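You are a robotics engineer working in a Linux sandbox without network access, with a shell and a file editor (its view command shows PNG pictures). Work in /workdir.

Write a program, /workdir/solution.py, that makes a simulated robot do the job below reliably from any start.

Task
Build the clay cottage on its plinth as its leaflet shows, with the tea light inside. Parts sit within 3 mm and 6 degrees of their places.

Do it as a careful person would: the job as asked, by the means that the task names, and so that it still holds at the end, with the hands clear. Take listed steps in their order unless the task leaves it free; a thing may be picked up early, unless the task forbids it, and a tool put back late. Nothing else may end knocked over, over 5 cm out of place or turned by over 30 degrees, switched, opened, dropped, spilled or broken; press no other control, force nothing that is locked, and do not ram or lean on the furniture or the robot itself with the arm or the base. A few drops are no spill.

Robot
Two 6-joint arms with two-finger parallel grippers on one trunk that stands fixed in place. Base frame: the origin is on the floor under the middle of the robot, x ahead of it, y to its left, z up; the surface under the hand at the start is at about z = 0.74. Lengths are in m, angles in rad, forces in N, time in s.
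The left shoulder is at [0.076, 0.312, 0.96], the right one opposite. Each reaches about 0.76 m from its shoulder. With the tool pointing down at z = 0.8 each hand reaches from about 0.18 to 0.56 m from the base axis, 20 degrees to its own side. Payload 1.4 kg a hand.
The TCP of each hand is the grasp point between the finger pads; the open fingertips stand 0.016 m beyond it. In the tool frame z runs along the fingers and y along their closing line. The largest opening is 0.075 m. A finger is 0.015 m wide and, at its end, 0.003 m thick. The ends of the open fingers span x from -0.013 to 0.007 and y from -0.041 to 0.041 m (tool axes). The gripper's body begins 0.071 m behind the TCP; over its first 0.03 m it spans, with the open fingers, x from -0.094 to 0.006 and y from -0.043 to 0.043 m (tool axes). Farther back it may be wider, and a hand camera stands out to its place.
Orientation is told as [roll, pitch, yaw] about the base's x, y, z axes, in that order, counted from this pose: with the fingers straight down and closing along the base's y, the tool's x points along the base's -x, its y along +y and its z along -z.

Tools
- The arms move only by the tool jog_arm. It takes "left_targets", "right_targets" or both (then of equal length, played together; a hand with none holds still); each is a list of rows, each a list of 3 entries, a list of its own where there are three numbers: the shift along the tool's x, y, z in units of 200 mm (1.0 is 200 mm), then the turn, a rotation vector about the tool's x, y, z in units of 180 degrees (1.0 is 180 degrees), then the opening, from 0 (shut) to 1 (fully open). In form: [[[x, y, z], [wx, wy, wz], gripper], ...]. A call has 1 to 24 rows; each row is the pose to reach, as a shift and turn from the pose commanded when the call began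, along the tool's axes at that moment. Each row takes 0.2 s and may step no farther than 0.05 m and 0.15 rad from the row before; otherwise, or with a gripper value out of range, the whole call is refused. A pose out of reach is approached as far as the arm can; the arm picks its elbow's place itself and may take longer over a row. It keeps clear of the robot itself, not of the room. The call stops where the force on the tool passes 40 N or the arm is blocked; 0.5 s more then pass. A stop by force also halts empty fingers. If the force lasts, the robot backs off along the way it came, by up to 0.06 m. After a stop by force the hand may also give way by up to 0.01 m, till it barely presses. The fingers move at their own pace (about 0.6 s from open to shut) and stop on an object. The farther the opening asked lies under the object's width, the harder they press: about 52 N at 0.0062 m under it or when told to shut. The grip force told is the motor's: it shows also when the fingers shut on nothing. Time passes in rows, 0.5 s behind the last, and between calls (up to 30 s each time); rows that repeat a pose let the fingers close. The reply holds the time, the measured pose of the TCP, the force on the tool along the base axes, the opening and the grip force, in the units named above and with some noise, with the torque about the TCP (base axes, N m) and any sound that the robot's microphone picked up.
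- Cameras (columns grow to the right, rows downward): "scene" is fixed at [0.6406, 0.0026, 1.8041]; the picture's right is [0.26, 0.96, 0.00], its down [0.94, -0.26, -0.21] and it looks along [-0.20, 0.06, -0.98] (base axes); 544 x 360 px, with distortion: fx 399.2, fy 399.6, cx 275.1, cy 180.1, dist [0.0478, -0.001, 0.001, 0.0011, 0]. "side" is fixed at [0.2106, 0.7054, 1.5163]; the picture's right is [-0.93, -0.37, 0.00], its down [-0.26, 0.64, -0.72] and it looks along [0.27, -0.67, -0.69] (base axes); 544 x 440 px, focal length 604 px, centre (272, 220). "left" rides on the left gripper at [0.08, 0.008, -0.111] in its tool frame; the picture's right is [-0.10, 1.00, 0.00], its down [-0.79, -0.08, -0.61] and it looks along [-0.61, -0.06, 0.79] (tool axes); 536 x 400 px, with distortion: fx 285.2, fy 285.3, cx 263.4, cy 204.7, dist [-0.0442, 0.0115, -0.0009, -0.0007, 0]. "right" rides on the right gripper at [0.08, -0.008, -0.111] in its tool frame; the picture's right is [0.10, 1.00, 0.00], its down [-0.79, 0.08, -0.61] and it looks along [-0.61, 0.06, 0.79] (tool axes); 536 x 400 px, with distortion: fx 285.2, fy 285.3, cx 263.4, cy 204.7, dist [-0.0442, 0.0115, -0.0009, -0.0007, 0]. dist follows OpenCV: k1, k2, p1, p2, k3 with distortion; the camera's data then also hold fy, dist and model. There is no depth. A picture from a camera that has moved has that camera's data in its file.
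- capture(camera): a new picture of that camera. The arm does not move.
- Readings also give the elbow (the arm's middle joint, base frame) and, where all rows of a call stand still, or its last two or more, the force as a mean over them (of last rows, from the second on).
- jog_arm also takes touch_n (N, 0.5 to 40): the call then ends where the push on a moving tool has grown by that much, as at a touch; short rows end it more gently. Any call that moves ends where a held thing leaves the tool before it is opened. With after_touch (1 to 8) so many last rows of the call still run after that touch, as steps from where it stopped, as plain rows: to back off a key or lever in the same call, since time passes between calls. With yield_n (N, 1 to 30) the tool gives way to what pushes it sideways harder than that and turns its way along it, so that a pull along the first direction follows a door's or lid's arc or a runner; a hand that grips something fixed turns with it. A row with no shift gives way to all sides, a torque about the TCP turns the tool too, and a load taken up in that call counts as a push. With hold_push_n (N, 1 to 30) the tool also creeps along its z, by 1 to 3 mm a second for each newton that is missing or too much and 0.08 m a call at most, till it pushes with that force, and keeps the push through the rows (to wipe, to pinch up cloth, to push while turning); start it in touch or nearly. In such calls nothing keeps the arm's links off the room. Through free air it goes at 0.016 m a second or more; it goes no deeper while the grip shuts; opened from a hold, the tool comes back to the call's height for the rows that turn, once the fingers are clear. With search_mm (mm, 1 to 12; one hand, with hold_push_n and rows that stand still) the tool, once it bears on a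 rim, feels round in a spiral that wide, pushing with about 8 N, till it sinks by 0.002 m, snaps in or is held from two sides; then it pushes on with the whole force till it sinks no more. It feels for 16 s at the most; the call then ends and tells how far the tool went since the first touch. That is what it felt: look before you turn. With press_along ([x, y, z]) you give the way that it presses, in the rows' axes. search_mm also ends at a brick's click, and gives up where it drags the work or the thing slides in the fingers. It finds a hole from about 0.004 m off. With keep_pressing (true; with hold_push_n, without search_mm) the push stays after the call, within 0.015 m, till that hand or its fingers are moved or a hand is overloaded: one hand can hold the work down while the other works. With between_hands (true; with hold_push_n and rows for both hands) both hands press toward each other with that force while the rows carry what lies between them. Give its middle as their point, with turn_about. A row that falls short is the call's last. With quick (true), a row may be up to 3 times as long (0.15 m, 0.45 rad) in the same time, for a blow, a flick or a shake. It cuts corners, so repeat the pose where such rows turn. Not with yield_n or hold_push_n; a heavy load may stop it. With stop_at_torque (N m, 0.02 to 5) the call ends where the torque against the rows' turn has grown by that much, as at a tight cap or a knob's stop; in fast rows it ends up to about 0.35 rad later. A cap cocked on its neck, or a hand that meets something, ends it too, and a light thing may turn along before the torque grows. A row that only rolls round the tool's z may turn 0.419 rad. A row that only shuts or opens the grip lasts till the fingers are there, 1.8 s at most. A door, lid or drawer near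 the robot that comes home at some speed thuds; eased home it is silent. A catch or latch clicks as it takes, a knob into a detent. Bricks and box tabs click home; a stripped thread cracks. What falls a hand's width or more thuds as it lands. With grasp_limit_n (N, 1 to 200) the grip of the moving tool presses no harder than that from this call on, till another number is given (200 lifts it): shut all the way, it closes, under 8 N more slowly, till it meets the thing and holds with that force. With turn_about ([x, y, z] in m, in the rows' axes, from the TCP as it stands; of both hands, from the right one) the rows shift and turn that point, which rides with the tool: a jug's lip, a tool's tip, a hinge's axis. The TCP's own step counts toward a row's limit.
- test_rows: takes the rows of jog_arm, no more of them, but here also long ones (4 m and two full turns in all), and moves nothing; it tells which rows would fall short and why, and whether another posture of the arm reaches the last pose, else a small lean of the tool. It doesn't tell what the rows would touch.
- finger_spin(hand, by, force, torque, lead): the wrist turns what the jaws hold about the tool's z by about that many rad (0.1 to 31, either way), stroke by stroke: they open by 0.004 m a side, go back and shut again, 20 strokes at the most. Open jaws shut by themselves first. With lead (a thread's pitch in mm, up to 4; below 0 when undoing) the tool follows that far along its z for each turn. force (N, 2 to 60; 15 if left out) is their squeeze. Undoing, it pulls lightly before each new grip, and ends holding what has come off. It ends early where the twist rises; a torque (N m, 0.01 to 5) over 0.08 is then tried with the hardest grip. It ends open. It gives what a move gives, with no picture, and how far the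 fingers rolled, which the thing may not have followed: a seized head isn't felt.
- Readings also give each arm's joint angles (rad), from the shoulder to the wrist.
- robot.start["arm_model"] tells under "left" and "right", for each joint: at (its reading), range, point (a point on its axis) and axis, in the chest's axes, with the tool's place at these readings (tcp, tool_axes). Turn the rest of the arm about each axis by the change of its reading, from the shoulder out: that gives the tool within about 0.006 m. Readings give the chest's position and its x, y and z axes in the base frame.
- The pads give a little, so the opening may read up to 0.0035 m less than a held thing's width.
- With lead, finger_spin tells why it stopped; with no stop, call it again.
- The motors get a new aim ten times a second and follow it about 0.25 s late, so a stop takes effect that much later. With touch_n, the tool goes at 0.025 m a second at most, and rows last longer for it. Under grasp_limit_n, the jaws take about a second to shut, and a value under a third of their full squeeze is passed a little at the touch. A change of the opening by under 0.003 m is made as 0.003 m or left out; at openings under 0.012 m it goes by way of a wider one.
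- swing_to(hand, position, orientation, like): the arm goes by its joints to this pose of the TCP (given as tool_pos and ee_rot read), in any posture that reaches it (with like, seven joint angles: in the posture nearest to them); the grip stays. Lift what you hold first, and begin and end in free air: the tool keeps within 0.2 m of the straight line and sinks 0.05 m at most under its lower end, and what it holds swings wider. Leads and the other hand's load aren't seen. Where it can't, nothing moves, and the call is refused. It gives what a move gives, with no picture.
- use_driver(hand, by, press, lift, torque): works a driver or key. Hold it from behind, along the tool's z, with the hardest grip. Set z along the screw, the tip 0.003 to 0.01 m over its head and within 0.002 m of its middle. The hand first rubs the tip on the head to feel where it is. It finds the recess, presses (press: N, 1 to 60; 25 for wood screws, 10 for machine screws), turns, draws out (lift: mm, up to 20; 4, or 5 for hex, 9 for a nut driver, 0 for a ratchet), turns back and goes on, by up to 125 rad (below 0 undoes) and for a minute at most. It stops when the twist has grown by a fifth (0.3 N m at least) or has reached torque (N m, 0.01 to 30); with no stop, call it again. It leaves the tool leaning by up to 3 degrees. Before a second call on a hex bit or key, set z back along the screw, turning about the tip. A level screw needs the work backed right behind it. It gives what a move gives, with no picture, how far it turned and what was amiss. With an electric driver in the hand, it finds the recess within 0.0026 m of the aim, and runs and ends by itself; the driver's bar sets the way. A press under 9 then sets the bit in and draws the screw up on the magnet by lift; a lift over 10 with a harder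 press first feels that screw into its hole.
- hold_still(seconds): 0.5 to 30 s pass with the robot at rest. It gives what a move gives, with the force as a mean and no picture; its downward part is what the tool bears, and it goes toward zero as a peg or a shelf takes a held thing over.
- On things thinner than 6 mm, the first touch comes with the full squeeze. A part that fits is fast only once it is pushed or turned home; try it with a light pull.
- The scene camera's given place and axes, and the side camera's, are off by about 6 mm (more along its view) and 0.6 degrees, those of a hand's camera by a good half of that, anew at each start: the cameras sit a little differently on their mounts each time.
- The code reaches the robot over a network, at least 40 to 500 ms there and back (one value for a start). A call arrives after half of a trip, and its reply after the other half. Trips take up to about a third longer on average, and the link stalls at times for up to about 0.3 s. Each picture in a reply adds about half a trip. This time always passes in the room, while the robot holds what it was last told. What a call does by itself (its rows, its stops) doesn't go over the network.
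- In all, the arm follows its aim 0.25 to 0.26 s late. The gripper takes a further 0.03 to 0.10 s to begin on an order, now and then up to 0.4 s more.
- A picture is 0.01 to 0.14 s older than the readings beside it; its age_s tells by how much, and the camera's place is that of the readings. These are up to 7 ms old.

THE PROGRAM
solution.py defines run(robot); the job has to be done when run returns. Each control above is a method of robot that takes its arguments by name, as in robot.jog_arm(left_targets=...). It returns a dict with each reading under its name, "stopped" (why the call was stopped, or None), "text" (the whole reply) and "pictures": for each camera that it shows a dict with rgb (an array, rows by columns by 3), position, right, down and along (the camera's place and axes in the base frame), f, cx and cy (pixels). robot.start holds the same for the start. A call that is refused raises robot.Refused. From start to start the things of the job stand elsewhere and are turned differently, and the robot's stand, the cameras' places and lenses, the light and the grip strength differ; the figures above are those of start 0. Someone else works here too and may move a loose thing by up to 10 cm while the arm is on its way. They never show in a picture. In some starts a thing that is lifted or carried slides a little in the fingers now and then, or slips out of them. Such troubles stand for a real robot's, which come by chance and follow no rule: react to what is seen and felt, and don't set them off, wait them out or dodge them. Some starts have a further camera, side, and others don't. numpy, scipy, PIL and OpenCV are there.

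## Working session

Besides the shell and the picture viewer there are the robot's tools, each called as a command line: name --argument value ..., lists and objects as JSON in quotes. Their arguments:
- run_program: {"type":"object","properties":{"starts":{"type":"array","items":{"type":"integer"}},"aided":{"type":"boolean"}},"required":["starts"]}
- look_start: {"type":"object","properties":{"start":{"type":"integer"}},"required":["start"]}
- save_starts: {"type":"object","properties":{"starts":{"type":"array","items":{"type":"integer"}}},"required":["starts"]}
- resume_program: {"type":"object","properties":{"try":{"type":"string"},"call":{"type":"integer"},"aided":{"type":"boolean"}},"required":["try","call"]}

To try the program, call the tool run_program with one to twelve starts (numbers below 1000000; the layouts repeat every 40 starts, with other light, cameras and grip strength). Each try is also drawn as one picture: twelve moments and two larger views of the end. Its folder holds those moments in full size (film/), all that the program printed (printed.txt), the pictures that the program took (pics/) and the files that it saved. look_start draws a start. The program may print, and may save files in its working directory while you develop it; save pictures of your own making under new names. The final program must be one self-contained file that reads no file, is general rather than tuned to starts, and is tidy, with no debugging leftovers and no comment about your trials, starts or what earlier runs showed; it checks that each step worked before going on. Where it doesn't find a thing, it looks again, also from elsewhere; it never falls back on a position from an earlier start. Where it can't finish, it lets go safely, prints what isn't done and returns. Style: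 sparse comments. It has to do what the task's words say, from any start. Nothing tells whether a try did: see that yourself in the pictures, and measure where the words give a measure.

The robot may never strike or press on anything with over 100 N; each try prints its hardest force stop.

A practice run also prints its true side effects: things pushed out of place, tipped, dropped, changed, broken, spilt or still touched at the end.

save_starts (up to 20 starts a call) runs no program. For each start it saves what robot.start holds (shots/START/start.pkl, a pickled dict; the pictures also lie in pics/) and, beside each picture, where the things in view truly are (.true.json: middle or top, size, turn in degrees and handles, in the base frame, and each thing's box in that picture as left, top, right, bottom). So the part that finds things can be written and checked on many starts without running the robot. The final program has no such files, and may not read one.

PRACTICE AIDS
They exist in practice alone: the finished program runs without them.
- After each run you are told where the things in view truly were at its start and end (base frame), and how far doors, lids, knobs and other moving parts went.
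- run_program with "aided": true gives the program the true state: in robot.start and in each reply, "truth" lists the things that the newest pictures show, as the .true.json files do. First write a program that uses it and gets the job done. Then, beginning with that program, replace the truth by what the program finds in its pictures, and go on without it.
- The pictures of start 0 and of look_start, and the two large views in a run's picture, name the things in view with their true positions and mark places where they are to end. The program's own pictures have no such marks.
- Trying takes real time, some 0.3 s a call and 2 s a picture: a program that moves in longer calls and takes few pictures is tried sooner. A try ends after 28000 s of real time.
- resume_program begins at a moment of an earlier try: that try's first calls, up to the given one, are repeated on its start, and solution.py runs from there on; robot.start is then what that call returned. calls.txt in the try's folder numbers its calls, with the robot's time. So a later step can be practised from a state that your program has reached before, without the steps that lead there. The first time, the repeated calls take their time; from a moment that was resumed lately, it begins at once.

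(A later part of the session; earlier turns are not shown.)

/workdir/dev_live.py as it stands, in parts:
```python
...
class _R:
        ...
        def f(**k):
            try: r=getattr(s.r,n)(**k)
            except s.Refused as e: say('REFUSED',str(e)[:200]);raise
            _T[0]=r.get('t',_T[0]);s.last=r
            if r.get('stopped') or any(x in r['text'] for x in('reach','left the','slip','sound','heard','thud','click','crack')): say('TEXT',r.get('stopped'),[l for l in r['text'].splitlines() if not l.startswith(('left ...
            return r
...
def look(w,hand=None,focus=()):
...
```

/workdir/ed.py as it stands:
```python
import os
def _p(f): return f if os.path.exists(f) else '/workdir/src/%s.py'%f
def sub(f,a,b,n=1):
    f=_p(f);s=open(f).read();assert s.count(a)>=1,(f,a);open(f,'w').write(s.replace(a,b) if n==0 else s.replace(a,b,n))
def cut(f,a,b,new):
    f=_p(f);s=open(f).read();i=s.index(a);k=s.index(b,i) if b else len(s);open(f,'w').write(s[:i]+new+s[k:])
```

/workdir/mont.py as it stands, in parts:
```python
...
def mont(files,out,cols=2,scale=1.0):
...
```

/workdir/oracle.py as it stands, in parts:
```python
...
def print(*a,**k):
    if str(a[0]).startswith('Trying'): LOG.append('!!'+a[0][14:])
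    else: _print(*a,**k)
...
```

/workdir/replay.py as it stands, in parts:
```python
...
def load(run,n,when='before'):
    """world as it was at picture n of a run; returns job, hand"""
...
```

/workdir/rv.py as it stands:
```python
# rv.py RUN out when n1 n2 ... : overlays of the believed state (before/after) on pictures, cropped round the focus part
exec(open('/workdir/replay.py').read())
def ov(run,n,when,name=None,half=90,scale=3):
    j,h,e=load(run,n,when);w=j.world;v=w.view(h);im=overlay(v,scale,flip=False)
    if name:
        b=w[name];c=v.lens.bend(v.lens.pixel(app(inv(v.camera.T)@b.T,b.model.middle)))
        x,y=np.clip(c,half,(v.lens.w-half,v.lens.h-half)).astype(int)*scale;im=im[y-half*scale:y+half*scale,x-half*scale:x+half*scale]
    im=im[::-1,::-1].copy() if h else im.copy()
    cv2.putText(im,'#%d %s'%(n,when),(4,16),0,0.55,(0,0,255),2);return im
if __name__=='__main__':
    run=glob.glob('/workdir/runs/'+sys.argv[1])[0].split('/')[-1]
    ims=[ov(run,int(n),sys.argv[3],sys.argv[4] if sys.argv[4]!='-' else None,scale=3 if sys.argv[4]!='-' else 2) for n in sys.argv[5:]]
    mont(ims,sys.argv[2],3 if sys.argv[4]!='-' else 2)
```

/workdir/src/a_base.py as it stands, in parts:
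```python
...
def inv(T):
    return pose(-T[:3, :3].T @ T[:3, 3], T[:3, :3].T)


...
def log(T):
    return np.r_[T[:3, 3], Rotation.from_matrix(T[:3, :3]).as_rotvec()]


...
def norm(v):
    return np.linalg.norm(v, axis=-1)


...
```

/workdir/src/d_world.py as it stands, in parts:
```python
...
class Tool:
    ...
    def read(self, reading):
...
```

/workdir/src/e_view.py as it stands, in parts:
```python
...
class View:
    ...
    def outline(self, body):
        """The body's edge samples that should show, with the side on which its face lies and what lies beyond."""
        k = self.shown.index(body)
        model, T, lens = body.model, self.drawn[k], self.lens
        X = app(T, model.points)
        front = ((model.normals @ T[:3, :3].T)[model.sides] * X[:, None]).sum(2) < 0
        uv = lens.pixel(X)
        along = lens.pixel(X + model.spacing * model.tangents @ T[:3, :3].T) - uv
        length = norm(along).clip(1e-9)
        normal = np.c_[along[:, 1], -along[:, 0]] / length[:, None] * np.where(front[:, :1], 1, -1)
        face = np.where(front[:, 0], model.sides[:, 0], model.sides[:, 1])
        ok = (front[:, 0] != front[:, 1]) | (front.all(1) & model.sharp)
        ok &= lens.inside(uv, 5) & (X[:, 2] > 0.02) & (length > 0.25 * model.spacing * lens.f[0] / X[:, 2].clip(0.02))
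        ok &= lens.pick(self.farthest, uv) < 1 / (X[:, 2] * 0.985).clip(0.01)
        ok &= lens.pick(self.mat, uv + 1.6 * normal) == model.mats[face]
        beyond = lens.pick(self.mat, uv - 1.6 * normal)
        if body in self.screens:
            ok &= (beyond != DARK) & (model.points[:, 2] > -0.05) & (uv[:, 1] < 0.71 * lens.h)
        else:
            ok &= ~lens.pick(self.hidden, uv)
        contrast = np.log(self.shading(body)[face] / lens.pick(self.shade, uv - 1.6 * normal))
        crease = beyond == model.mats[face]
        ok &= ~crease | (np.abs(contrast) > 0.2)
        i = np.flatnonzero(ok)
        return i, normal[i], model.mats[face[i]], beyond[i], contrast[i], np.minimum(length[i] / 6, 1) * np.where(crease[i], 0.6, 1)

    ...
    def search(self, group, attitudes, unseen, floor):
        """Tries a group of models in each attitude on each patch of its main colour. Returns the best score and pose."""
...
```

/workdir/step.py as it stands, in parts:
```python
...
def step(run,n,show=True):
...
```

```bash
cd /workdir && sed -n 68,104p runs/038_start167/log.txt | cut -c1-210; python3 rv.py 038_start167 v/a.png after - 46 47 48 49 2>&1 | tail -n 3
```

```text
 301 IN tea 8 1
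 305   OPEN tea [-0.4  0.3  0.3] [ 0.1 -0.  -0. ]
 308   #42 R at[-0.3 -0.3 0.1 -0.2 -0.1 0.0]  PL:866/0.94/1.00 tea:119/0.91/1.00 gD:268/0.35/1.00 fen:113/0.43/1.00
 308   #43 L at[-0.5 -0.1 0.2 -0.3 -0.1 0.0] lag[-0.2  0.3 -3.5] PL:890/0.96/1.00 tea:136/0.82/0.99
 308 DONE tea light [-0.5 -0.1 0.2 -0.3 -0.1 0.0] True
 329   #44 L   PL:777/0.98/1.00 SB:54/0.87/1.00 gW:53/0.93/1.00
 329 GRASP window gable right cost 2.8 pitch 60 [574. 124. 744.] take [ 0.  0. 68.]
 339   #45 R to[-32.8 1.0 -26.5 0.2 0.9 0.1] lag[ 0.7 -2.6  3.2] SB:140/0.95/1.00 gW:198/0.69/0.99
 342   #46 R to[-38.6 1.2 -24.9 0.1 0.0 -0.2] lag[ 1.  -2.2  3.3] SB:127/0.99/1.00 gW:181/0.67/0.98
 345   #47 R to[-20.4 2.5 -3.8 1.0 -2.7 0.1] lag[ 0.2 -1.5  3. ] SB:182/0.96/1.00 gW:272/0.87/0.99 MOVED gW[13.5 0.3 -0.5 -0.8 -3.0 0.7]
 350   #48 R to[24.6 11.8 -6.9 -2.6 5.9 2.0] lag[ -7.5  -2.9 -12.9] SB:234/0.70/1.00 gW:104/0.30/0.93 MOVED gW[-13.6 -0.5 1.2 0.8 3.3 -0.4]
 354   #49 R to[4.3 2.1 2.6 -0.7 0.2 0.4] lag[ 0.1 -1.1 -7. ] SB:188/0.10/0.85 gW:220/0.33/0.76 w1:154/0.14/0.97 w2:208/0.24/0.83
 361 TROUBLE in grasp the right hand came down on something
 382 LOCATE plinth True
 389   #50 R   PL:751/0.94/1.00
 389   found plinth [385. -24. 753.] 122
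 389 LOCATE window gable True
 406   #51 L   SB:114/0.92/1.00 gW:275/0.94/0.99
 406   found window gable [575. 126. 744.] -99
 426   #52 L   PL:816/0.96/1.00 SB:59/0.97/1.00
 426 GRASP window gable right cost 3.0 pitch 60 [575. 126. 744.] take [ 0.  0. 68.]
 437   #53 R to[-44.5 -1.9 -26.4 3.3 -6.0 -5.2] lag[-0.9 -2.3  4.5] SB:100/0.93/1.00 gW:172/0.70/1.00
 441   #54 R to[-42.2 5.4 -25.8 -0.6 -0.3 -0.6] lag[ 0.3 -1.7 10.9] SB:121/0.29/0.98 gW:133/0.39/0.64 w1:228/0.11/0.24 w2:175/0.13/0.70 fen:150/0.01/0.61
 441 TROUBLE in grasp the window gable is not where it was
 462 LOCATE plinth True
 468   #55 R   PL:901/0.94/1.00
 468   found plinth [385. -24. 753.] 122
 468 LOCATE window gable True
 476   #56 L   SB:160/0.95/1.00 gW:321/0.88/0.91
 476   found window gable [575. 126. 744.] -99
 493   #57 L   PL:367/0.93/1.00
 493 GRASP window gable right cost 3.3 pitch 60 [575. 126. 744.] take [16. -0. 57.]
 501   #58 R to[-54.3 -0.3 -30.4 0.2 -0.2 -0.6] lag[-1.9 -0.2  5.3] SB:134/0.96/1.00 gW:186/0.60/1.00 w1:228/0.53/0.70
 506   #59 R to[-44.7 2.1 -13.1 0.8 -4.9 0.5] lag[-0.6  1.2  6. ] SB:174/0.91/1.00 gW:221/0.86/0.98 MOVED gW[20.5 0.8 0.8 -0.2 -5.2 1.0]
 508   #60 R to[-13.6 0.3 -25.1 -0.7 5.1 -0.8] lag[-2.5  1.9  3.1] SB:297/0.98/1.00 gW:214/0.68/0.98 MOVED gW[-21.9 -1.1 1.1 -0.2 5.2 -0.8]
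 513   #61 R to[8.6 0.3 0.8 0.2 0.8 0.5] lag[ 0.3 -3.1 -1.5] SB:201/0.85/1.00 gD:231/0.48/0.95 gW:243/0.46/1.00 w1:118/0.46/0.89
 517   #62 R to[3.0 1.1 0.2 -0.1 0.4 0.2] lag[-1.  -2.7 -7.3] SB:212/0.90/1.00 gW:245/0.45/0.99 w1:116/0.47/0.90
```

View /workdir/v/a.png

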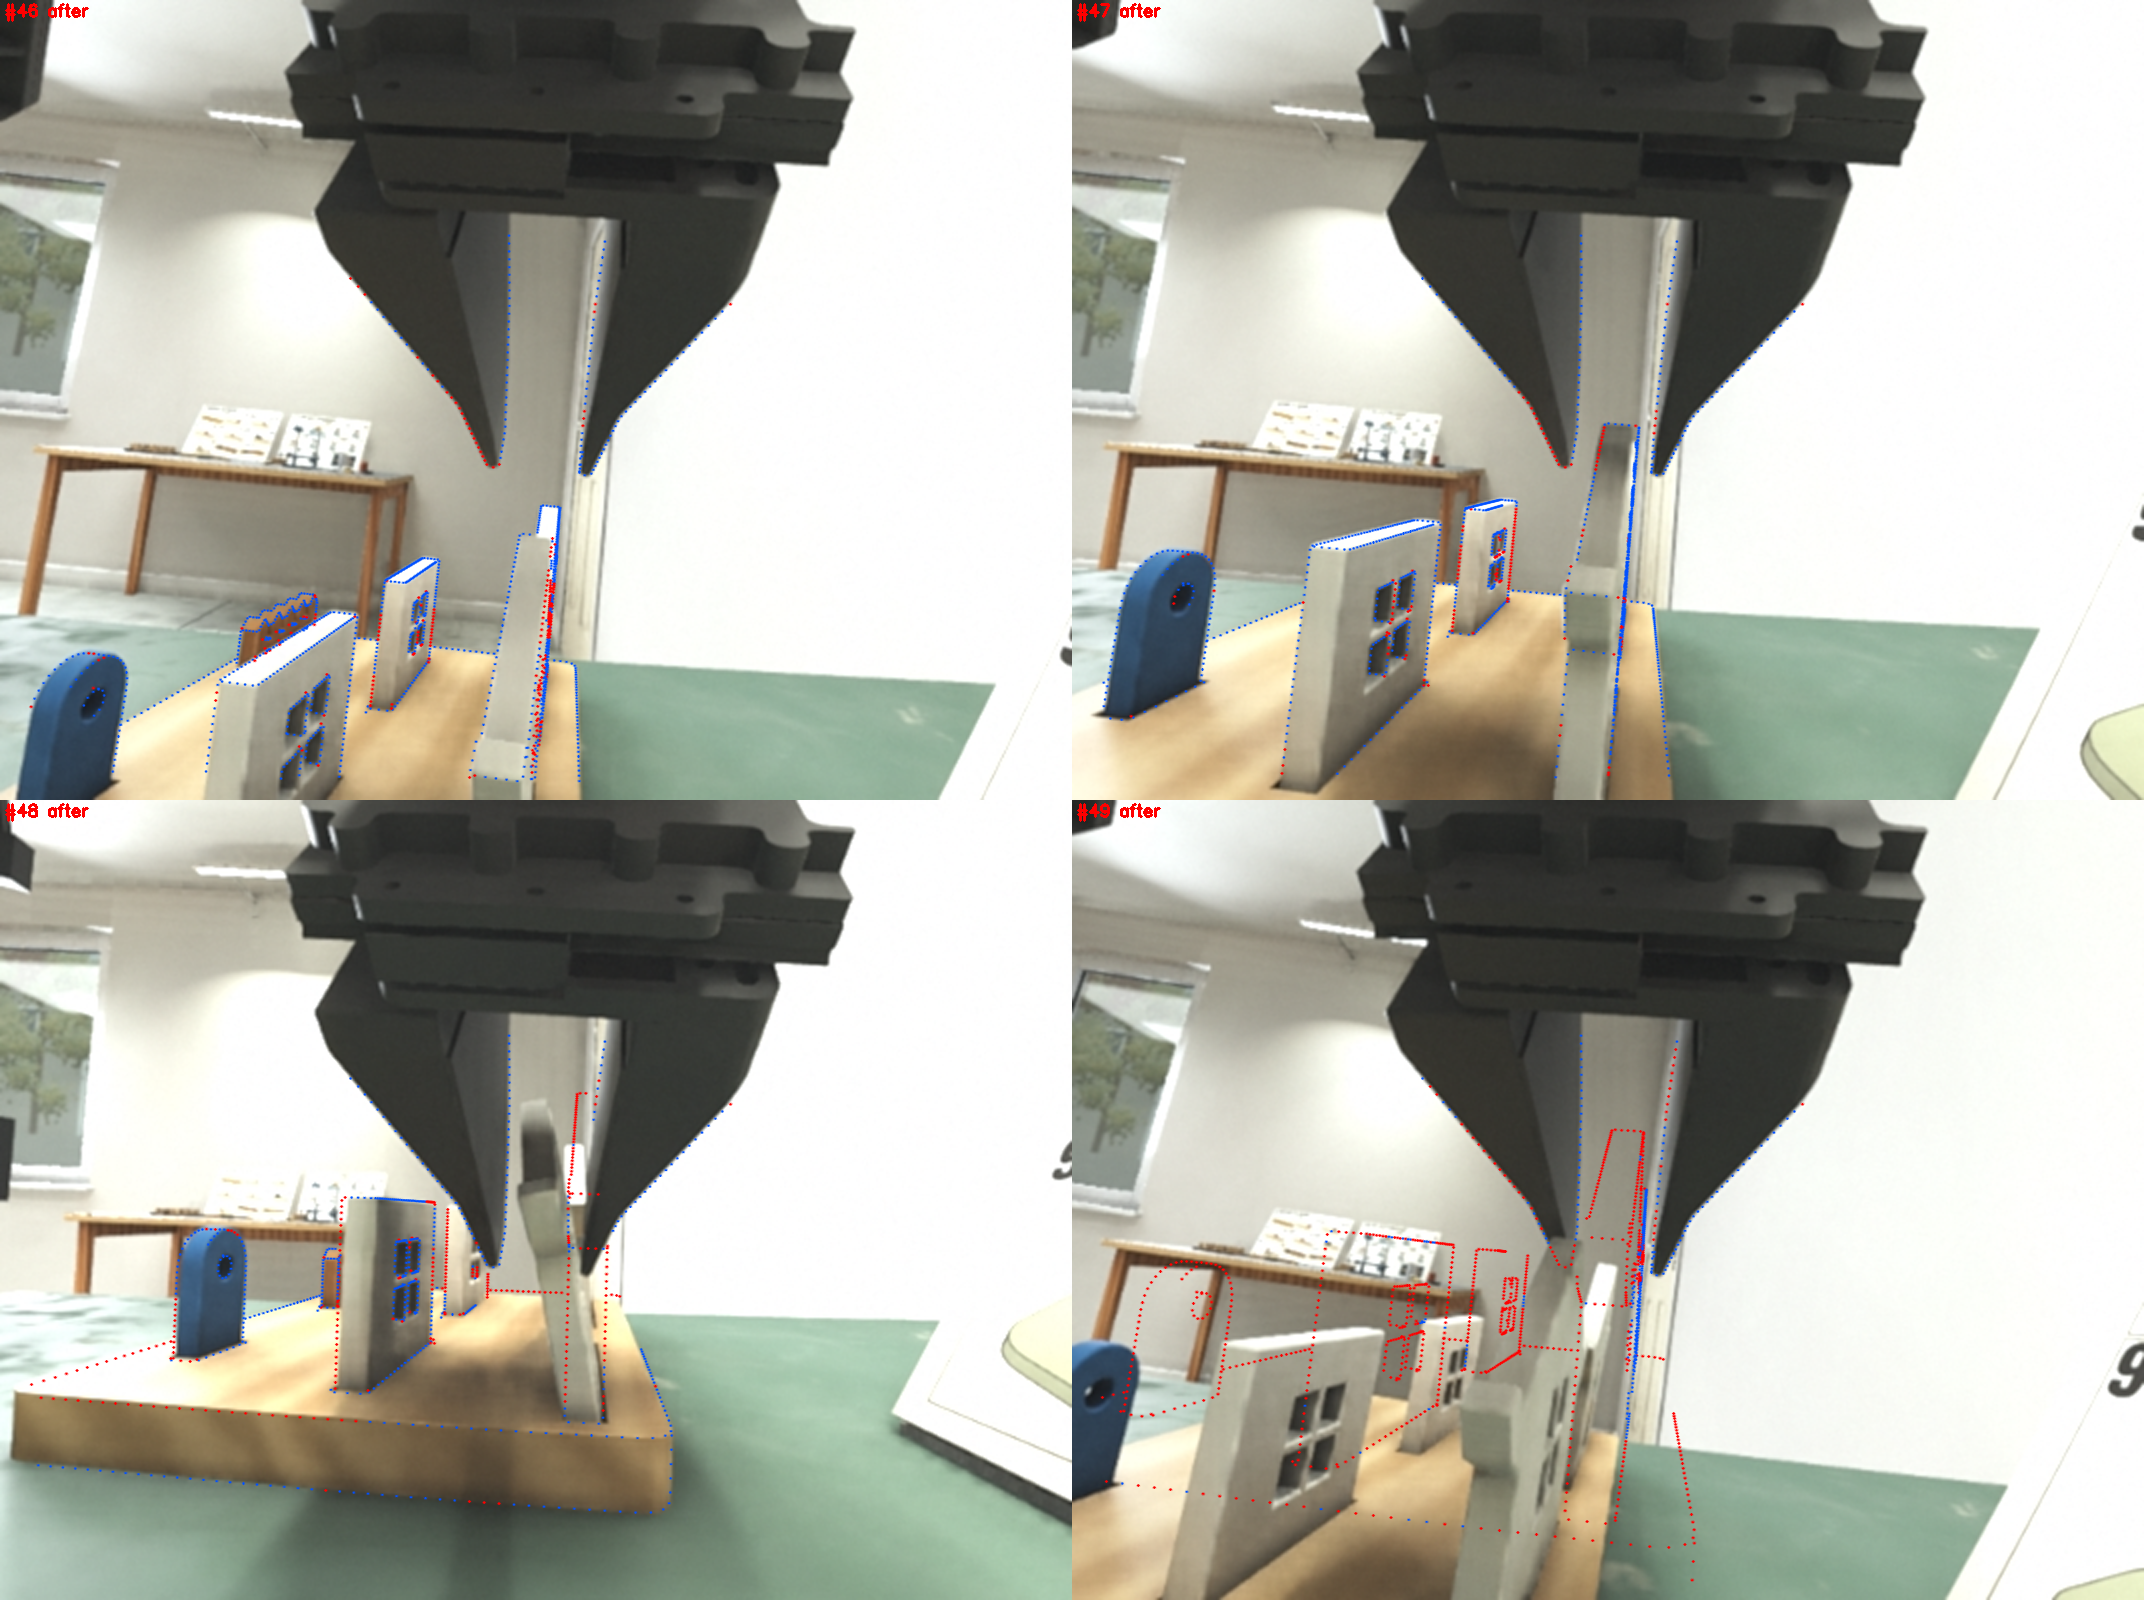

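```bash
cd /workdir && cat > t.py <<'E'
import glob,re,numpy as np,collections
T=collections.defaultdict(lambda:[0,0,0]);ex=[]
for d in sorted(glob.glob('runs/029_start*')+glob.glob('runs/03[0-58]_start*')):
    try: L=open(d+'/log.txt').read().splitlines()
    except: continue
    for i,l in enumerate(L):
        if m:=re.search(r'GRASP (.*?) (left|right) cost ([\d.]+) pitch (-?\d+)',l):
            k=m[1].rstrip(' 12');k='gable' if 'gable' in k else 'tree' if k in('poplar','round tree') else k
            seg=[]
            for x in L[i+1:]:
                if 'GRASP' in x or 'DONE' in x or 'straightened' in x: break
                seg.append(x)
                if 'TROUBLE' in x: break
            tr=any('TROUBLE' in x for x in seg);pre=[]
            for x in seg:
                if 'SHUT' in x: break
                pre.append(x)
            mv=[x for x in pre if (q:=re.search(r'MOVED (gD|gW|w1|w2|fen|door|rid|chi|pop|rnd)\[(\S+) (\S+) (\S+)',x)) and np.linalg.norm(np.array(q.groups()[1:],float))>4]
            p=int(m[4]);b='<-20' if p<-20 else '<20' if p<20 else '<35' if p<35 else '<41' if p<41 else '<49' if p<49 else '<56' if p<56 else '60'
            t=T[k,b];t[0]+=1;t[1]+=tr;t[2]+=bool(mv)
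            if mv: ex.append((d[5:],m[1],p,re.search(r'#\d+',mv[0])[0],mv[0][mv[0].index('MOVED'):][:60]))
for k in sorted({k for k,b in T}): print('%-14s'%k,*['%s:%d/%d/%d'%(b,*T[k,b]) for b in('<-20','<20','<35','<41','<49','<56','60') if T[k,b][0]])
for e in ex: print(*e)
E
python3 t.py
```

```text
chimney        <20:32/2/0 <35:4/0/0
door           <20:39/5/0 <56:6/1/0
fence          <20:26/0/2 <35:3/0/0 <49:12/0/1
gable          <20:52/3/0 <35:18/1/0 <41:5/0/0 <56:2/0/2 60:4/2/2
plinth         <20:24/2/0 <35:9/1/0 <41:2/0/0
ridge          <20:38/0/0
roof           <-20:3/0/0 <20:51/8/0 <35:28/1/0 <41:20/0/0 <49:4/0/0 <56:19/10/0 60:2/2/0
slotted board  <20:8/0/0 <35:1/0/0
tea light      <-20:4/1/0 <20:35/4/0 <35:5/0/0 <49:2/1/0
tree           <20:55/0/0 <35:4/0/0 <41:4/0/0
wall           <20:16/0/0 <35:74/3/5
029_start46 window gable 52 #195 MOVED gW[-5.1 1.6 0.6 0.9 0.6 -1.3]
029_start46 doorway gable 52 #219 MOVED gD[-3.9 1.7 0.4 0.8 0.6 -1.4]
035_start122 wall 1 30 #77 MOVED w1[4.3 -1.8 -4.2 -0.8 1.7 -1.9]
035_start140 wall 2 30 #73 MOVED w2[3.5 -2.8 -2.4 -2.5 -1.5 -0.1]
035_start159 fence 7 #43 MOVED fen[3.9 -1.9 -3.0 -2.6 -2.3 -0.6]
035_start159 fence 46 #124 MOVED fen[5.7 -0.0 0.7 0.6 -1.0 -1.6]
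038_start167 window gable 60 #47 MOVED gW[13.5 0.3 -0.5 -0.8 -3.0 0.7]
038_start167 window gable 60 #59 MOVED gW[20.5 0.8 0.8 -0.2 -5.2 1.0]
038_start175 wall 1 30 #100 MOVED w1[4.1 -2.3 -5.5 -0.7 2.6 -2.6]
038_start177 wall 1 30 #104 MOVED w1[3.5 -2.0 -2.2 -1.9 -1.2 -1.1]
038_start177 fence 15 #150 MOVED fen[3.7 -2.9 -2.7 -4.4 -1.5 -0.5]
038_start179 wall 2 30 #85 MOVED w2[4.8 -1.7 -2.2 -0.6 -0.9 -1.7]
```

```bash
cd /workdir && cat step.py rv.py replay.py; python3 rv.py 038_start175 v/a.png before "wall 1" 99 100 101 102 2>&1 | tail -n 3
```

```text
exec(open('/workdir/replay.py').read())
def step(run,n,show=True):
    j,h,e=load(run,n,'before');w=j.world
    if show: im=overlay(w.view(h),2)
    T0=h.camera.T if h else None;L={t:t.local for t in w.things.values() if t.known};t0=time.time()
    v=w.look(h,[w[x] for x in e['focus'] if x])
    print(n,'%.2fs'%(time.time()-t0),'cam',(log(inv(T0)@h.camera.T)*[1e3,1e3,1e3,57,57,57]).round(1) if h else '',e['focus'])
    for t,m in v.found.items():
        d=log(inv(L[t])@t.local)*[1e3,1e3,1e3,57,57,57]
        print('%14s'%t.name,m.edges,'%.2f %.2f'%(m.fit,m.fill),d.round(1) if np.abs(d).max()>0.5 else '')
    return [im,overlay(v,2)] if show else []
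if __name__=='__main__':
    mont(sum([step(glob.glob('/workdir/runs/'+sys.argv[1])[0].split('/')[-1],int(n)) for n in sys.argv[2:]],[]),'/tmp/a.png',2,0.8)
# rv.py RUN out when n1 n2 ... : overlays of the believed state (before/after) on pictures, cropped round the focus part
exec(open('/workdir/replay.py').read())
def ov(run,n,when,name=None,half=90,scale=3):
    j,h,e=load(run,n,when);w=j.world;v=w.view(h);im=overlay(v,scale,flip=False)
    if name:
        b=w[name];c=v.lens.bend(v.lens.pixel(app(inv(v.camera.T)@b.T,b.model.middle)))
        x,y=np.clip(c,half,(v.lens.w-half,v.lens.h-half)).astype(int)*scale;im=im[y-half*scale:y+half*scale,x-half*scale:x+half*scale]
    im=im[::-1,::-1].copy() if h else im.copy()
    cv2.putText(im,'#%d %s'%(n,when),(4,16),0,0.55,(0,0,255),2);return im
if __name__=='__main__':
    run=glob.glob('/workdir/runs/'+sys.argv[1])[0].split('/')[-1]
    ims=[ov(run,int(n),sys.argv[3],sys.argv[4] if sys.argv[4]!='-' else None,scale=3 if sys.argv[4]!='-' else 2) for n in sys.argv[5:]]
    mont(ims,sys.argv[2],3 if sys.argv[4]!='-' else 2)
exec(open('/workdir/dev2.py').read())
for f in ['src/h_plan.py','src/i_job.py']: exec(compile(open('/workdir/'+f).read(),f,'exec'))
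class Rep(Still):
    def capture(s,camera): return {'pictures':{camera:s.pic}}
_logs={}
def picfile(run,n):
    fs=sorted(glob.glob(f'/workdir/runs/{run}/pics/*.png'),key=lambda f:(int(f.split('/')[-1].split('_')[0]),f))
    return fs[n-4+len([f for f in fs if '/000_' in f])]
def load(run,n,when='before'):
    """world as it was at picture n of a run; returns job, hand"""
    if run not in _logs: _logs[run]=pickle.load(open(f'/workdir/runs/{run}/log.pkl','rb'))
    e=[x for x in _logs[run] if x['n']==n][0];r=Rep(0);r.pic=loadpic(picfile(run,n))
    r.start['pictures']['scene']=loadpic(f'/workdir/runs/{run}/pics/000_scene.png')
    j=Job(r);w=j.world;w.overhead.put(None,np.eye(4),np.zeros(6))
    for h in w.hands: h.tool.untried=False
    st=e[when];w.filter.P=np.float64(e['before']['P']);w.top=st['top']
    tools={'tool%d'%h.s:h.tool for h in w.hands}
    for k,o in enumerate(w.filter.owners):
        if isinstance(o,Frame):
            p,l=st['frames'][o.name+str(k)];o.local=l;o.parent=None if p is None else tools.get(p) or w[p]
    for h,t,(op,held,cl) in zip(w.hands,st['tools'],st['hands']):
        vars(h.tool).update(t);h.opening=op;h.body.model=gripper_at(round(op*1e4));h.held=w[held] if held else None
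        if cl is not None: h.camera.cloth=cl
    return j,{h.side:h for h in w.hands}.get(e['side']),e
def wire(v,blocks,im,scale=2,col=(0,255,255),flip=True):
    if flip: im=im[::-1,::-1].copy()
    for b in blocks:
        V=app(inv(v.camera.T)@b.T,b.model.verts);uv=v.lens.bend(v.lens.pixel(V))
        for a,c in {tuple(x) for x in b.model.ends}:
            if min(V[a,2],V[c,2])>0.03: cv2.line(im,tuple(np.int32((uv[a]+.5)*scale)),tuple(np.int32((uv[c]+.5)*scale)),col,1,cv2.LINE_AA)
    return im[::-1,::-1].copy() if flip else im
```

```bash
cd /workdir && cat > t.py <<'E'
exec(open('/workdir/step.py').read().split("if __name__")[0])
ims=[]
for run,n in ('038_start175',100),('038_start179',85),('038_start177',150):
    ims+=step(run,n)
mont(ims,'v/a.png',2,0.8)
E
python3 t.py
```

```text
100 1.24s cam [ 0.7  0.3 -0.1 -0.   0.1  0.1] ['wall 1']
        plinth 223 0.96 1.00 
 slotted board 458 0.94 1.00 
     peg board 55 0.99 1.00 
 doorway gable 60 0.49 0.42 
        wall 1 186 0.81 0.98 [ 4.1 -2.4 -5.6 -0.7  2.6 -2.6]
        wall 2 123 0.70 0.95 
         fence 180 0.78 1.00 
        roof 2 59 0.88 1.00 
         ridge 94 0.69 1.00 
       chimney 57 0.60 0.72 
        poplar 20 0.56 0.94 
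    round tree 15 0.86 1.00 
85 1.42s cam [-0.2  0.3  0.2  0.   0.   0. ] ['wall 2']
        plinth 307 0.96 1.00 
 slotted board 244 0.98 1.00 
     peg board 18 0.92 1.00 
 doorway gable 104 0.80 0.93 
  window gable 28 0.80 1.00 
        wall 1 36 0.89 0.95 
        wall 2 237 0.87 0.98 [ 4.8 -1.7 -2.2 -0.6 -0.9 -1.7]
          door 78 0.93 0.98 
        roof 1 84 0.85 0.99 
        roof 2 163 0.73 0.82 
         ridge 28 0.84 1.00 
       chimney 88 0.77 0.82 
        poplar 37 0.79 0.98 
150 1.05s cam [ 0.4  0.2  0.2 -0.1  0.   0. ] ['fence']
        plinth 64 0.97 1.00 
 slotted board 507 0.93 1.00 
         fence 241 0.77 1.00 [ 3.8 -2.9 -2.8 -4.4 -1.5 -0.5]
          door 72 0.92 0.97 
```

View /workdir/v/a.png

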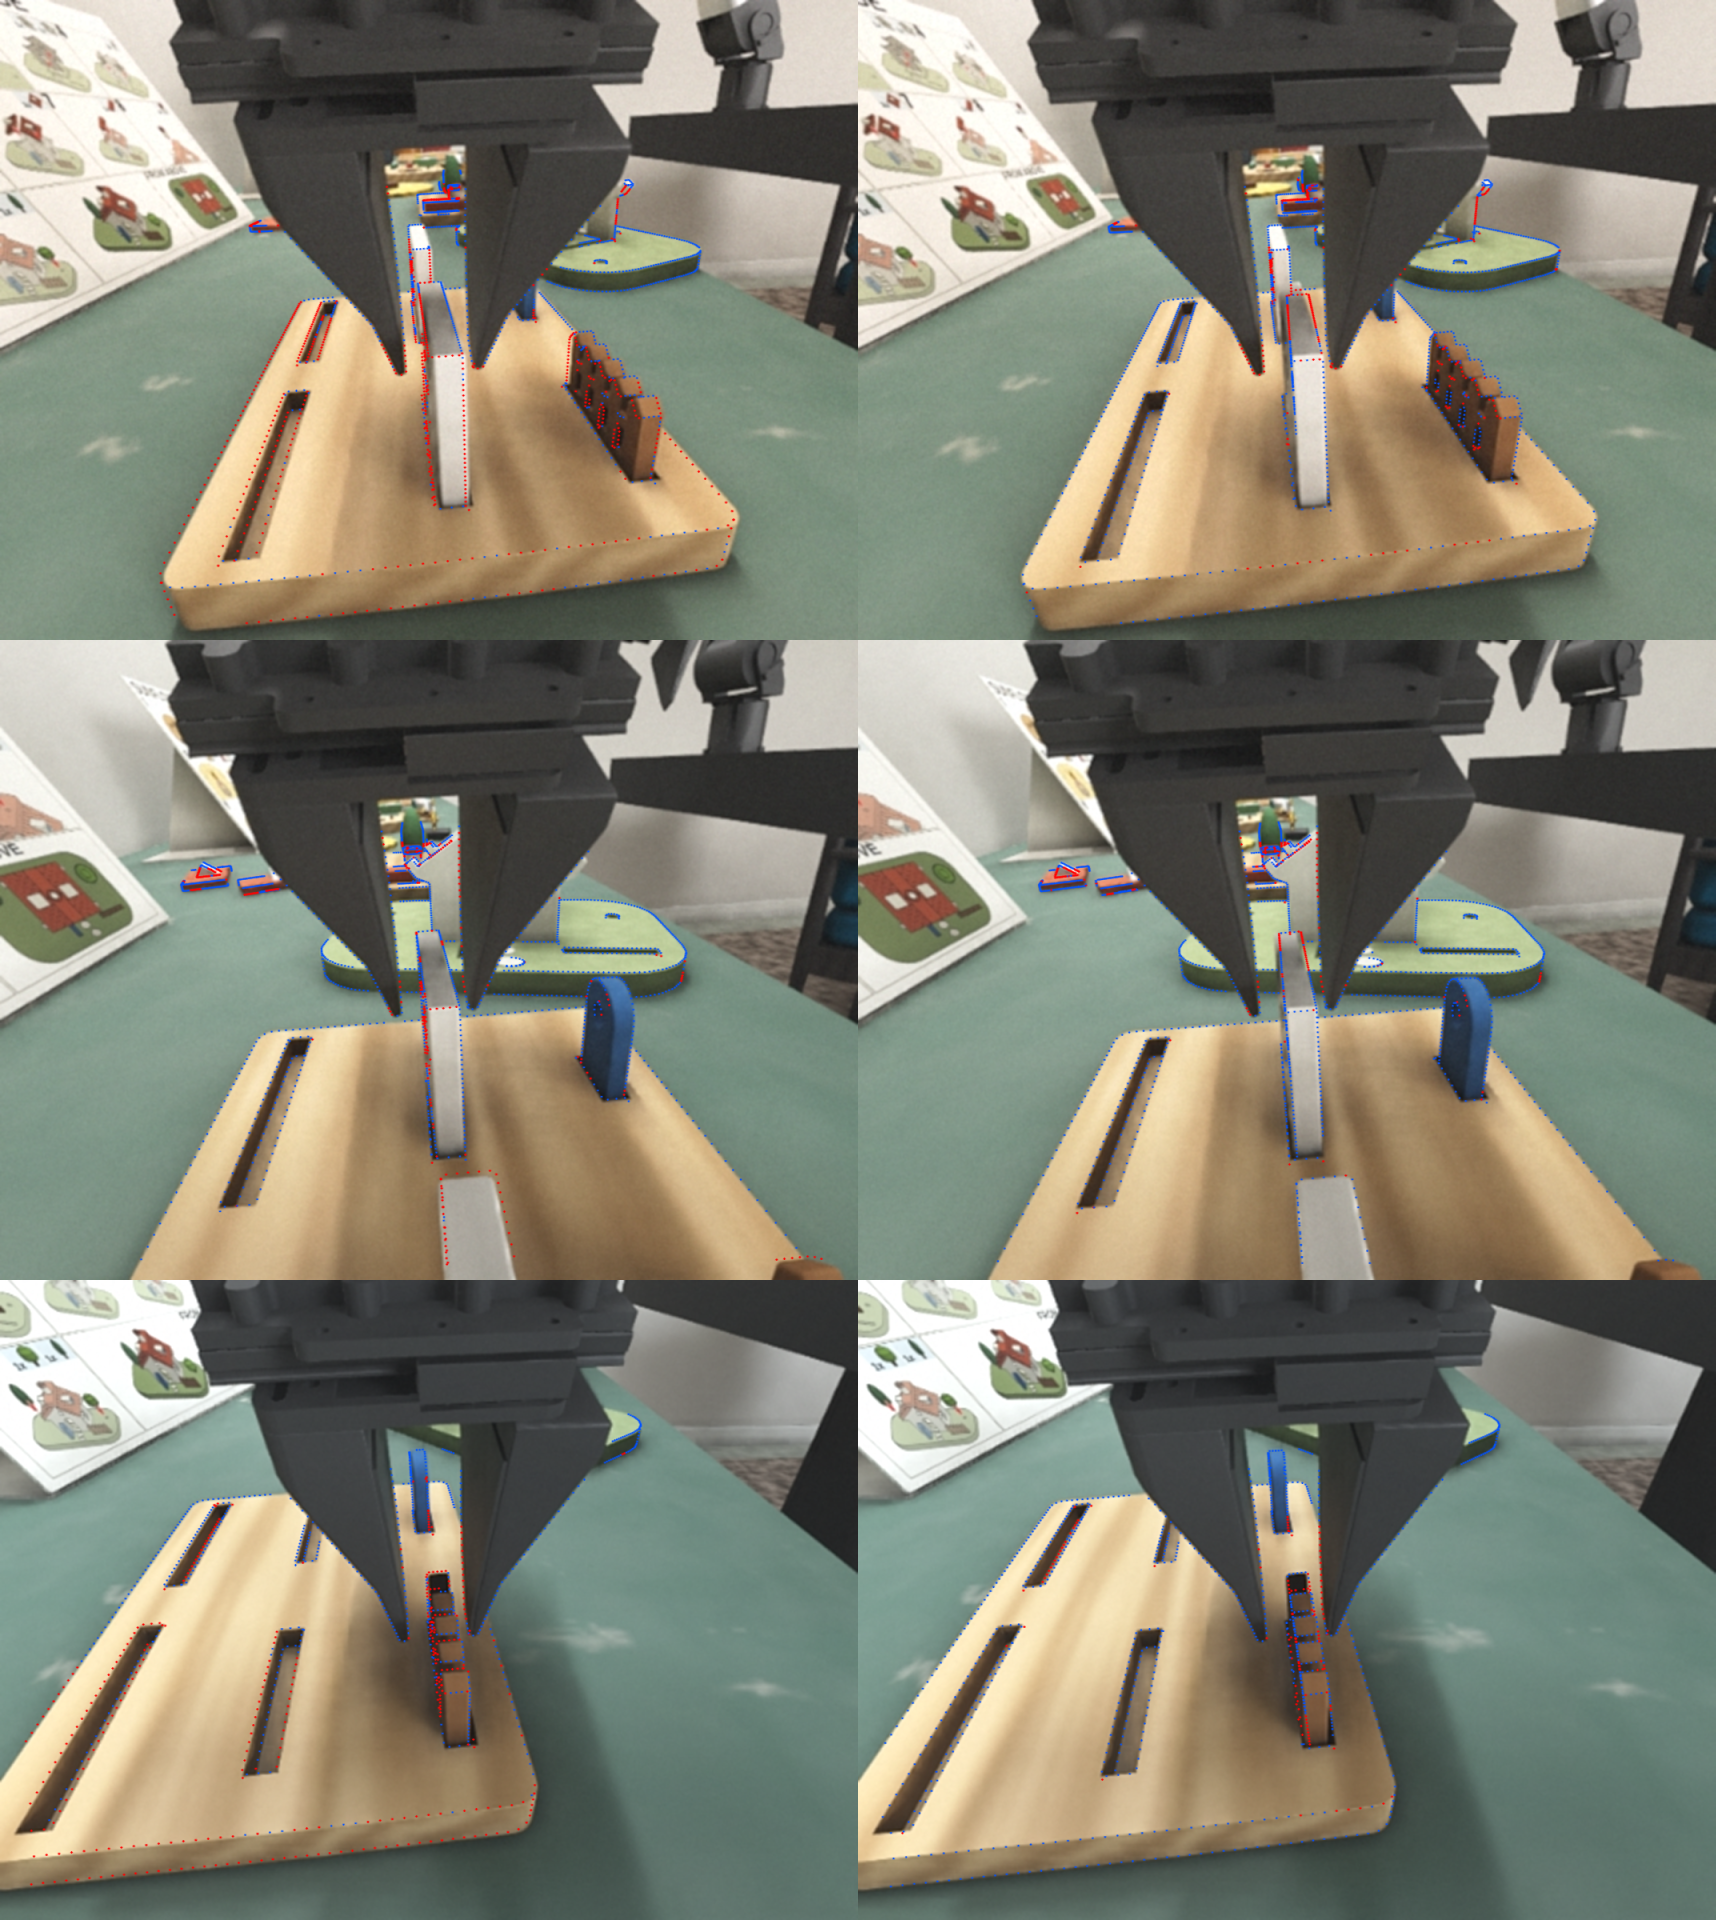

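```bash
cd /workdir && cp -r src src_old11 && python3 - <<'E'
from ed import *
sub('e_view','''        front = ((model.normals @ T[:3, :3].T)[model.sides] * X[:, None]).sum(2) < 0
''','''        facing = -((model.normals @ T[:3, :3].T)[model.sides] * X[:, None]).sum(2) / norm(X)[:, None]
        front, edge_on = facing > 0, ((np.abs(facing) < 0.17) & ~model.sunk[model.sides]).any(1)
''')
sub('e_view','ok &= ~crease | (np.abs(contrast) > 0.2)','ok &= ~crease | (np.abs(contrast) > 0.2) & ~edge_on')
E
grep -n "sunk" src/b_geo.py; cat > t.py <<'E'
exec(open('/workdir/step.py').read().split("if __name__")[0])
for run,n in ('038_start175',100),('038_start179',85),('038_start177',150),('038_start177',104),('038_start167',47),('038_start167',59),('038_start177',46),('038_start177',73),('035_start122',77),('035_start140',73),('035_start159',43),('035_start159',124):
    j,h,e=load(run,n,'before');w=j.world;L={t:t.local for t in w.things.values() if t.known};f=[w[x] for x in e['focus'] if x]
    v=w.look(h,f);t=f[0];m=v.found[t];print(run,n,t.name,m.edges,'%.2f %.2f'%(m.fit,m.fill),(log(inv(L[t])@t.local)*[1e3,1e3,1e3,57,57,57]).round(1))
E
python3 t.py; sed -n 280,372p runs/038_start192/log.txt | cut -c1-230
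```

```text
9:        self.verts, self.faces, self.mats, self.sunk, self.solids = [], [], [], [], []
19:    def _face(self, loops, mat, sunk=False):
22:        self.sunk.append(sunk)
24:    def _band(self, low, high, mat, sunk=False):
26:            self._face([[low[i - 1], low[i], high[i], high[i - 1]]], mat, sunk)
72:        self.mats, self.sunk = np.array(self.mats), np.array(self.sunk)
038_start175 100 wall 1 153 0.83 0.97 [ 4.  -2.3 -5.6 -0.5  2.7 -2.7]
038_start179 85 wall 2 231 0.87 0.98 [ 4.8 -1.7 -2.2 -0.6 -0.9 -1.7]
038_start177 150 fence 214 0.77 1.00 [ 3.9 -3.  -2.9 -4.5 -1.2 -0.4]
038_start177 104 wall 1 152 0.80 0.95 [ 0.   0.1  0.   0.  -0.  -0.2]
038_start167 47 window gable 146 0.83 1.00 [-0.1  0.  -0.1 -0.1  0.  -0. ]
038_start167 59 window gable 74 0.96 0.97 [ 0.  -0.1  0.  -0.1 -0.1  0. ]
038_start177 46 doorway gable 314 0.86 1.00 [ 1.9  0.   0.2 11.4  0.1 -0.1]
038_start177 73 window gable 158 0.98 0.92 [ 1.2  0.   0.4 10.6 -0.   0.3]
035_start122 77 wall 1 179 0.88 0.99 [ 4.1 -1.5 -2.8 -0.2  0.4 -2.3]
035_start140 73 wall 2 217 0.90 1.00 [ 2.8 -2.8 -1.9 -2.5 -1.3 -0.2]
035_start159 43 fence 163 0.66 0.96 [ 3.2 -1.7 -2.5 -2.5 -1.7 -0.8]
035_start159 124 fence 95 0.84 0.99 [-3.7  2.5  2.7  3.3  1.2 -0.5]
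 775   #163 R to[-55.3 -29.9 -34.8 -48.0 -33.1 -100.7] lag[1.4 2.7 6.4] r2:341/0.71/0.95
 777   #164 R to[-55.3 -30.3 -9.1 -47.7 -32.9 -100.7] lag[1.2 1.8 4.5] r2:309/0.72/0.96
 786 LOCATE roof 2 True
 792   #165 R   r2:368/0.16/0.47
 801   #166 S   PL:528/0.94/0.99 fen:212/0.46/1.00
 811   #167 R   r2:313/0.85/0.96
 811   found roof 2 [ 746. -167.  739.] 51
 811 FETCH roof 2 [ 746. -167.  739.]
 811 SLIDE roof 2 [ 746. -167.] 51 by [-78. -45.] 0
 811 GRASP roof 2 right cost 2.6 pitch 57 [ 746. -167.  739.] take [-6.  4. 23.]
 816   #168 R to[-84.9 -0.9 -51.4 0.3 -0.1 0.3] lag[ 3.  -0.1  6.1]
 820   #169 R to[-34.2 -0.0 -24.5 -0.4 -0.5 0.2] lag[1.2 0.8 3.9] r2:340/0.67/0.97 MOVED r2[1.5 -0.5 0.3 0.0 0.4 -0.2]
 822   #170 R to[-23.1 -1.6 -12.9 -0.0 -1.0 0.1] lag[ 1.8 -0.2  5.7] r2:341/0.65/0.98
 825   #171 R to[0.3 0.0 1.5 -0.2 -0.3 -0.0] lag[ 2.5 -0.5  5. ] r2:266/0.71/0.97
 828   SHUT r2 [ 0.5 -0.1  2.8] [ 3.6 -4.4  5.9]
 831   OPEN r2 [ 0.7 -1.1  3.4] [-0.8  0.7 -5.1]
 834 TROUBLE in grasp the fingers missed the roof
 843 LOCATE plinth True
 851   #172 L   PL:332/0.85/0.99 r2:323/0.26/0.77
 851   found plinth [482.  19. 754.] -91
 851 LOCATE roof 2 True
 869   #173 R   PL:19/1.00/1.00 r2:369/0.81/0.92 MOVED r2[-4.7 8.1 -0.2 0.1 0.1 16.1]
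 869   found roof 2 [ 739. -164.  740.] 67
 869 FETCH roof 2 [ 739. -164.  740.]
 869 SLIDE roof 2 [ 739. -164.] 67 by [-78. -45.] 0
 869 GRASP roof 2 right cost 3.0 pitch 56 [ 739. -164.  740.] take [-6.  4. 23.]
 876   #174 R to[-74.9 3.1 -51.4 1.6 -6.6 -2.6] lag[-1.   1.2  1.9]
 879   #175 R to[-28.0 3.5 -27.6 -0.3 0.5 0.8] lag[-2.  -0.4 -0. ] r2:343/0.73/0.96 MOVED r2[2.2 -2.1 -0.3 -0.0 0.4 0.4]
 881   #176 R to[-13.5 2.5 -17.4 0.1 0.4 0.5] lag[ 0.4 -0.1  3.9] r2:335/0.72/0.98 MOVED r2[3.9 -4.5 0.0 0.1 0.0 0.2]
 883 TEXT stopped in row 3 (right hand): the force on the tool passed its limit at 40 N (the readings are from after the stop); the commanded pose is now the measured one ["right joints allow a turn about the tool's z of: [0.175, 
 883 TROUBLE in grasp the right arm was stopped
 896 LOCATE plinth True
 904   #177 R   PL:312/0.88/0.99
 904   found plinth [483.  19. 754.] -91
 904 LOCATE roof 2 True
 910   #178 R   r2:313/0.82/0.92
 910   found roof 2 [ 747. -161.  739.] 68
 910 FETCH roof 2 [ 747. -161.  739.]
 910 SLIDE roof 2 [ 747. -161.] 68 by [-78. -45.] 0
 910 SLIDE roof 2 [ 747. -161.] 68 by [-90.   0.] 0
 910 SLIDE roof 2 [ 747. -161.] 68 by [-45. -78.] 0
 910 SLIDE roof 2 [ 747. -161.] 68 by [-50.   0.] 0
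 910 SLIDE roof 2 [ 747. -161.] 68 by [-43. -25.] 0
 910 SLIDE roof 2 [ 747. -161.] 68 by [-25. -43.] 0
 910 SLIDE roof 2 [ 747. -161.] 68 by [ -0. -90.] 0
 910 SLIDE roof 2 [ 747. -161.] 68 by [ -0. -50.] 0
 910 SLIDE roof 2 [ 747. -161.] 68 by [ 25. -43.] 0
 910 SLIDE roof 2 [ 747. -161.] 68 by [ 45. -78.] 0
 910 SLIDE roof 2 [ 747. -161.] 68 by [ 43. -25.] 0
 910 SLIDE roof 2 [ 747. -161.] 68 by [ 78. -45.] 0
 910 NUDGE roof 2 [ 747. -161.  739.] 68
 914   #179 R   r2:151/0.84/0.92
 918   #180 R   r2:347/0.70/0.96
 920   #181 R   r2:336/0.71/0.92
 929 LOCATE roof 2 True
 934   #182 R   r2:309/0.29/0.31
 943   #183 S   PL:528/0.94/0.99 fen:215/0.36/1.00
 953   #184 R   r2:367/0.81/0.93
 953   found roof 2 [ 769. -177.  740.] 96
 953 RELAY roof 2
 964   #185 L   PL:421/0.89/0.99 fen:193/0.50/0.97 r2:195/0.79/0.93
 964 GRASP roof 2 right cost 3.6 pitch 52 [ 769. -176.  739.] take [ 0. 43. 15.]
 968   #186 R to[-84.9 0.5 -63.8 -0.3 0.0 0.2] lag[ 1.3 -0.2  4.6] r2:143/0.86/0.91
 972   #187 R to[-35.4 0.7 -29.2 -0.0 -0.1 0.1] lag[ 1.3 -0.4  6.9] r2:299/0.77/0.97
 974   #188 R to[-18.3 1.7 -13.9 -0.4 -0.1 -0.0] lag[0.5 0.9 3.9] r2:214/0.77/0.91
 976   #189 R to[-2.7 0.8 1.1 -0.2 -0.0 0.1] lag[1.1 2.6 3.3] r2:155/0.57/0.84
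 977   #190 R to[-0.2 0.6 2.3 -0.1 -0.2 -0.1] lag[ 1.2  0.6 -3.9] r2:151/0.52/0.83
 979   #191 R to[-7.8 0.2 -0.2 -0.0 -0.5 0.2] lag[3.  1.6 2.3] r2:160/0.64/0.85
 979 TROUBLE in grasp the right hand does not get round the roof
 996 LOCATE plinth True
1004   #192 L   PL:397/0.84/1.00
1004   found plinth [483.  20. 754.] -91
1004 LOCATE roof 2 True
1014   #193 R   r2:370/0.77/0.92
1014   found roof 2 [ 768. -177.  739.] 97
1014 FETCH roof 2 [ 768. -177.  739.]
1014 SLIDE roof 2 [ 768. -177.] 97 by [-90.   0.] 0
1022 GRASP roof 2 right cost 1.8 pitch 51 [ 768. -177.  739.] take [ 0. 47. 15.]
1026   #194 R to[-76.9 -1.5 -64.1 -0.0 0.9 0.3] lag[ 0.1 -0.2  1.9] r2:206/0.78/0.91
1030   #195 R to[-30.1 -0.8 -27.4 -0.1 0.6 0.1] lag[ 0.9 -1.5  2.8] r2:300/0.78/0.96
1032   #196 R to[-16.8 -1.2 -14.8 0.2 0.2 0.0] lag[ 1.5 -1.3  5.5] r2:226/0.79/0.92
1034   #197 R to[-5.4 -0.0 -2.4 -0.1 -0.4 0.2] lag[ 1.  -1.2  6.9] r2:164/0.61/0.86
1035   #198 R to[0.4 -0.7 -0.3 0.2 -0.1 0.1] lag[ 1.6 -0.3  5.7] r2:155/0.63/0.84
1039   SHUT r2 [-0.7 -0.3  2.6] [ 0.  -0.4  0.7]
1039   gripped 47.7 of 48.4
1048   DRAG 0/2.5/z0.0 14/2.3/z-0.5 27/2.1/z-0.5 41/1.9/z0.3 54/1.8/z-0.7 67/1.6/z-0.8 80/1.5/z0.6
1051   OPEN r2 [-0.5 -0.6  0.9] [-0.   0.4 -0.3]
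1054 LOCATE roof 2 True
1059   #199 R   r2:371/0.89/0.92 MOVED r2[-1.4 -1.3 -0.0 0.0 0.0 0.1]
1059   found roof 2 [ 680. -178.  739.] 97
1059 SLIDE plinth [483.  20.] -91 by [-39. -10.] 0
1077 GRASP fence left cost 2.2 pitch 15 [445. -46. 746.] take [11.  0. 31.]
1086   #200 L at[0.2 0.3 -0.5 0.4 -0.0 0.6] lag[ 0.6 -0.2  1.4] PL:74/1.00/1.00 fen:210/0.98/1.00
```

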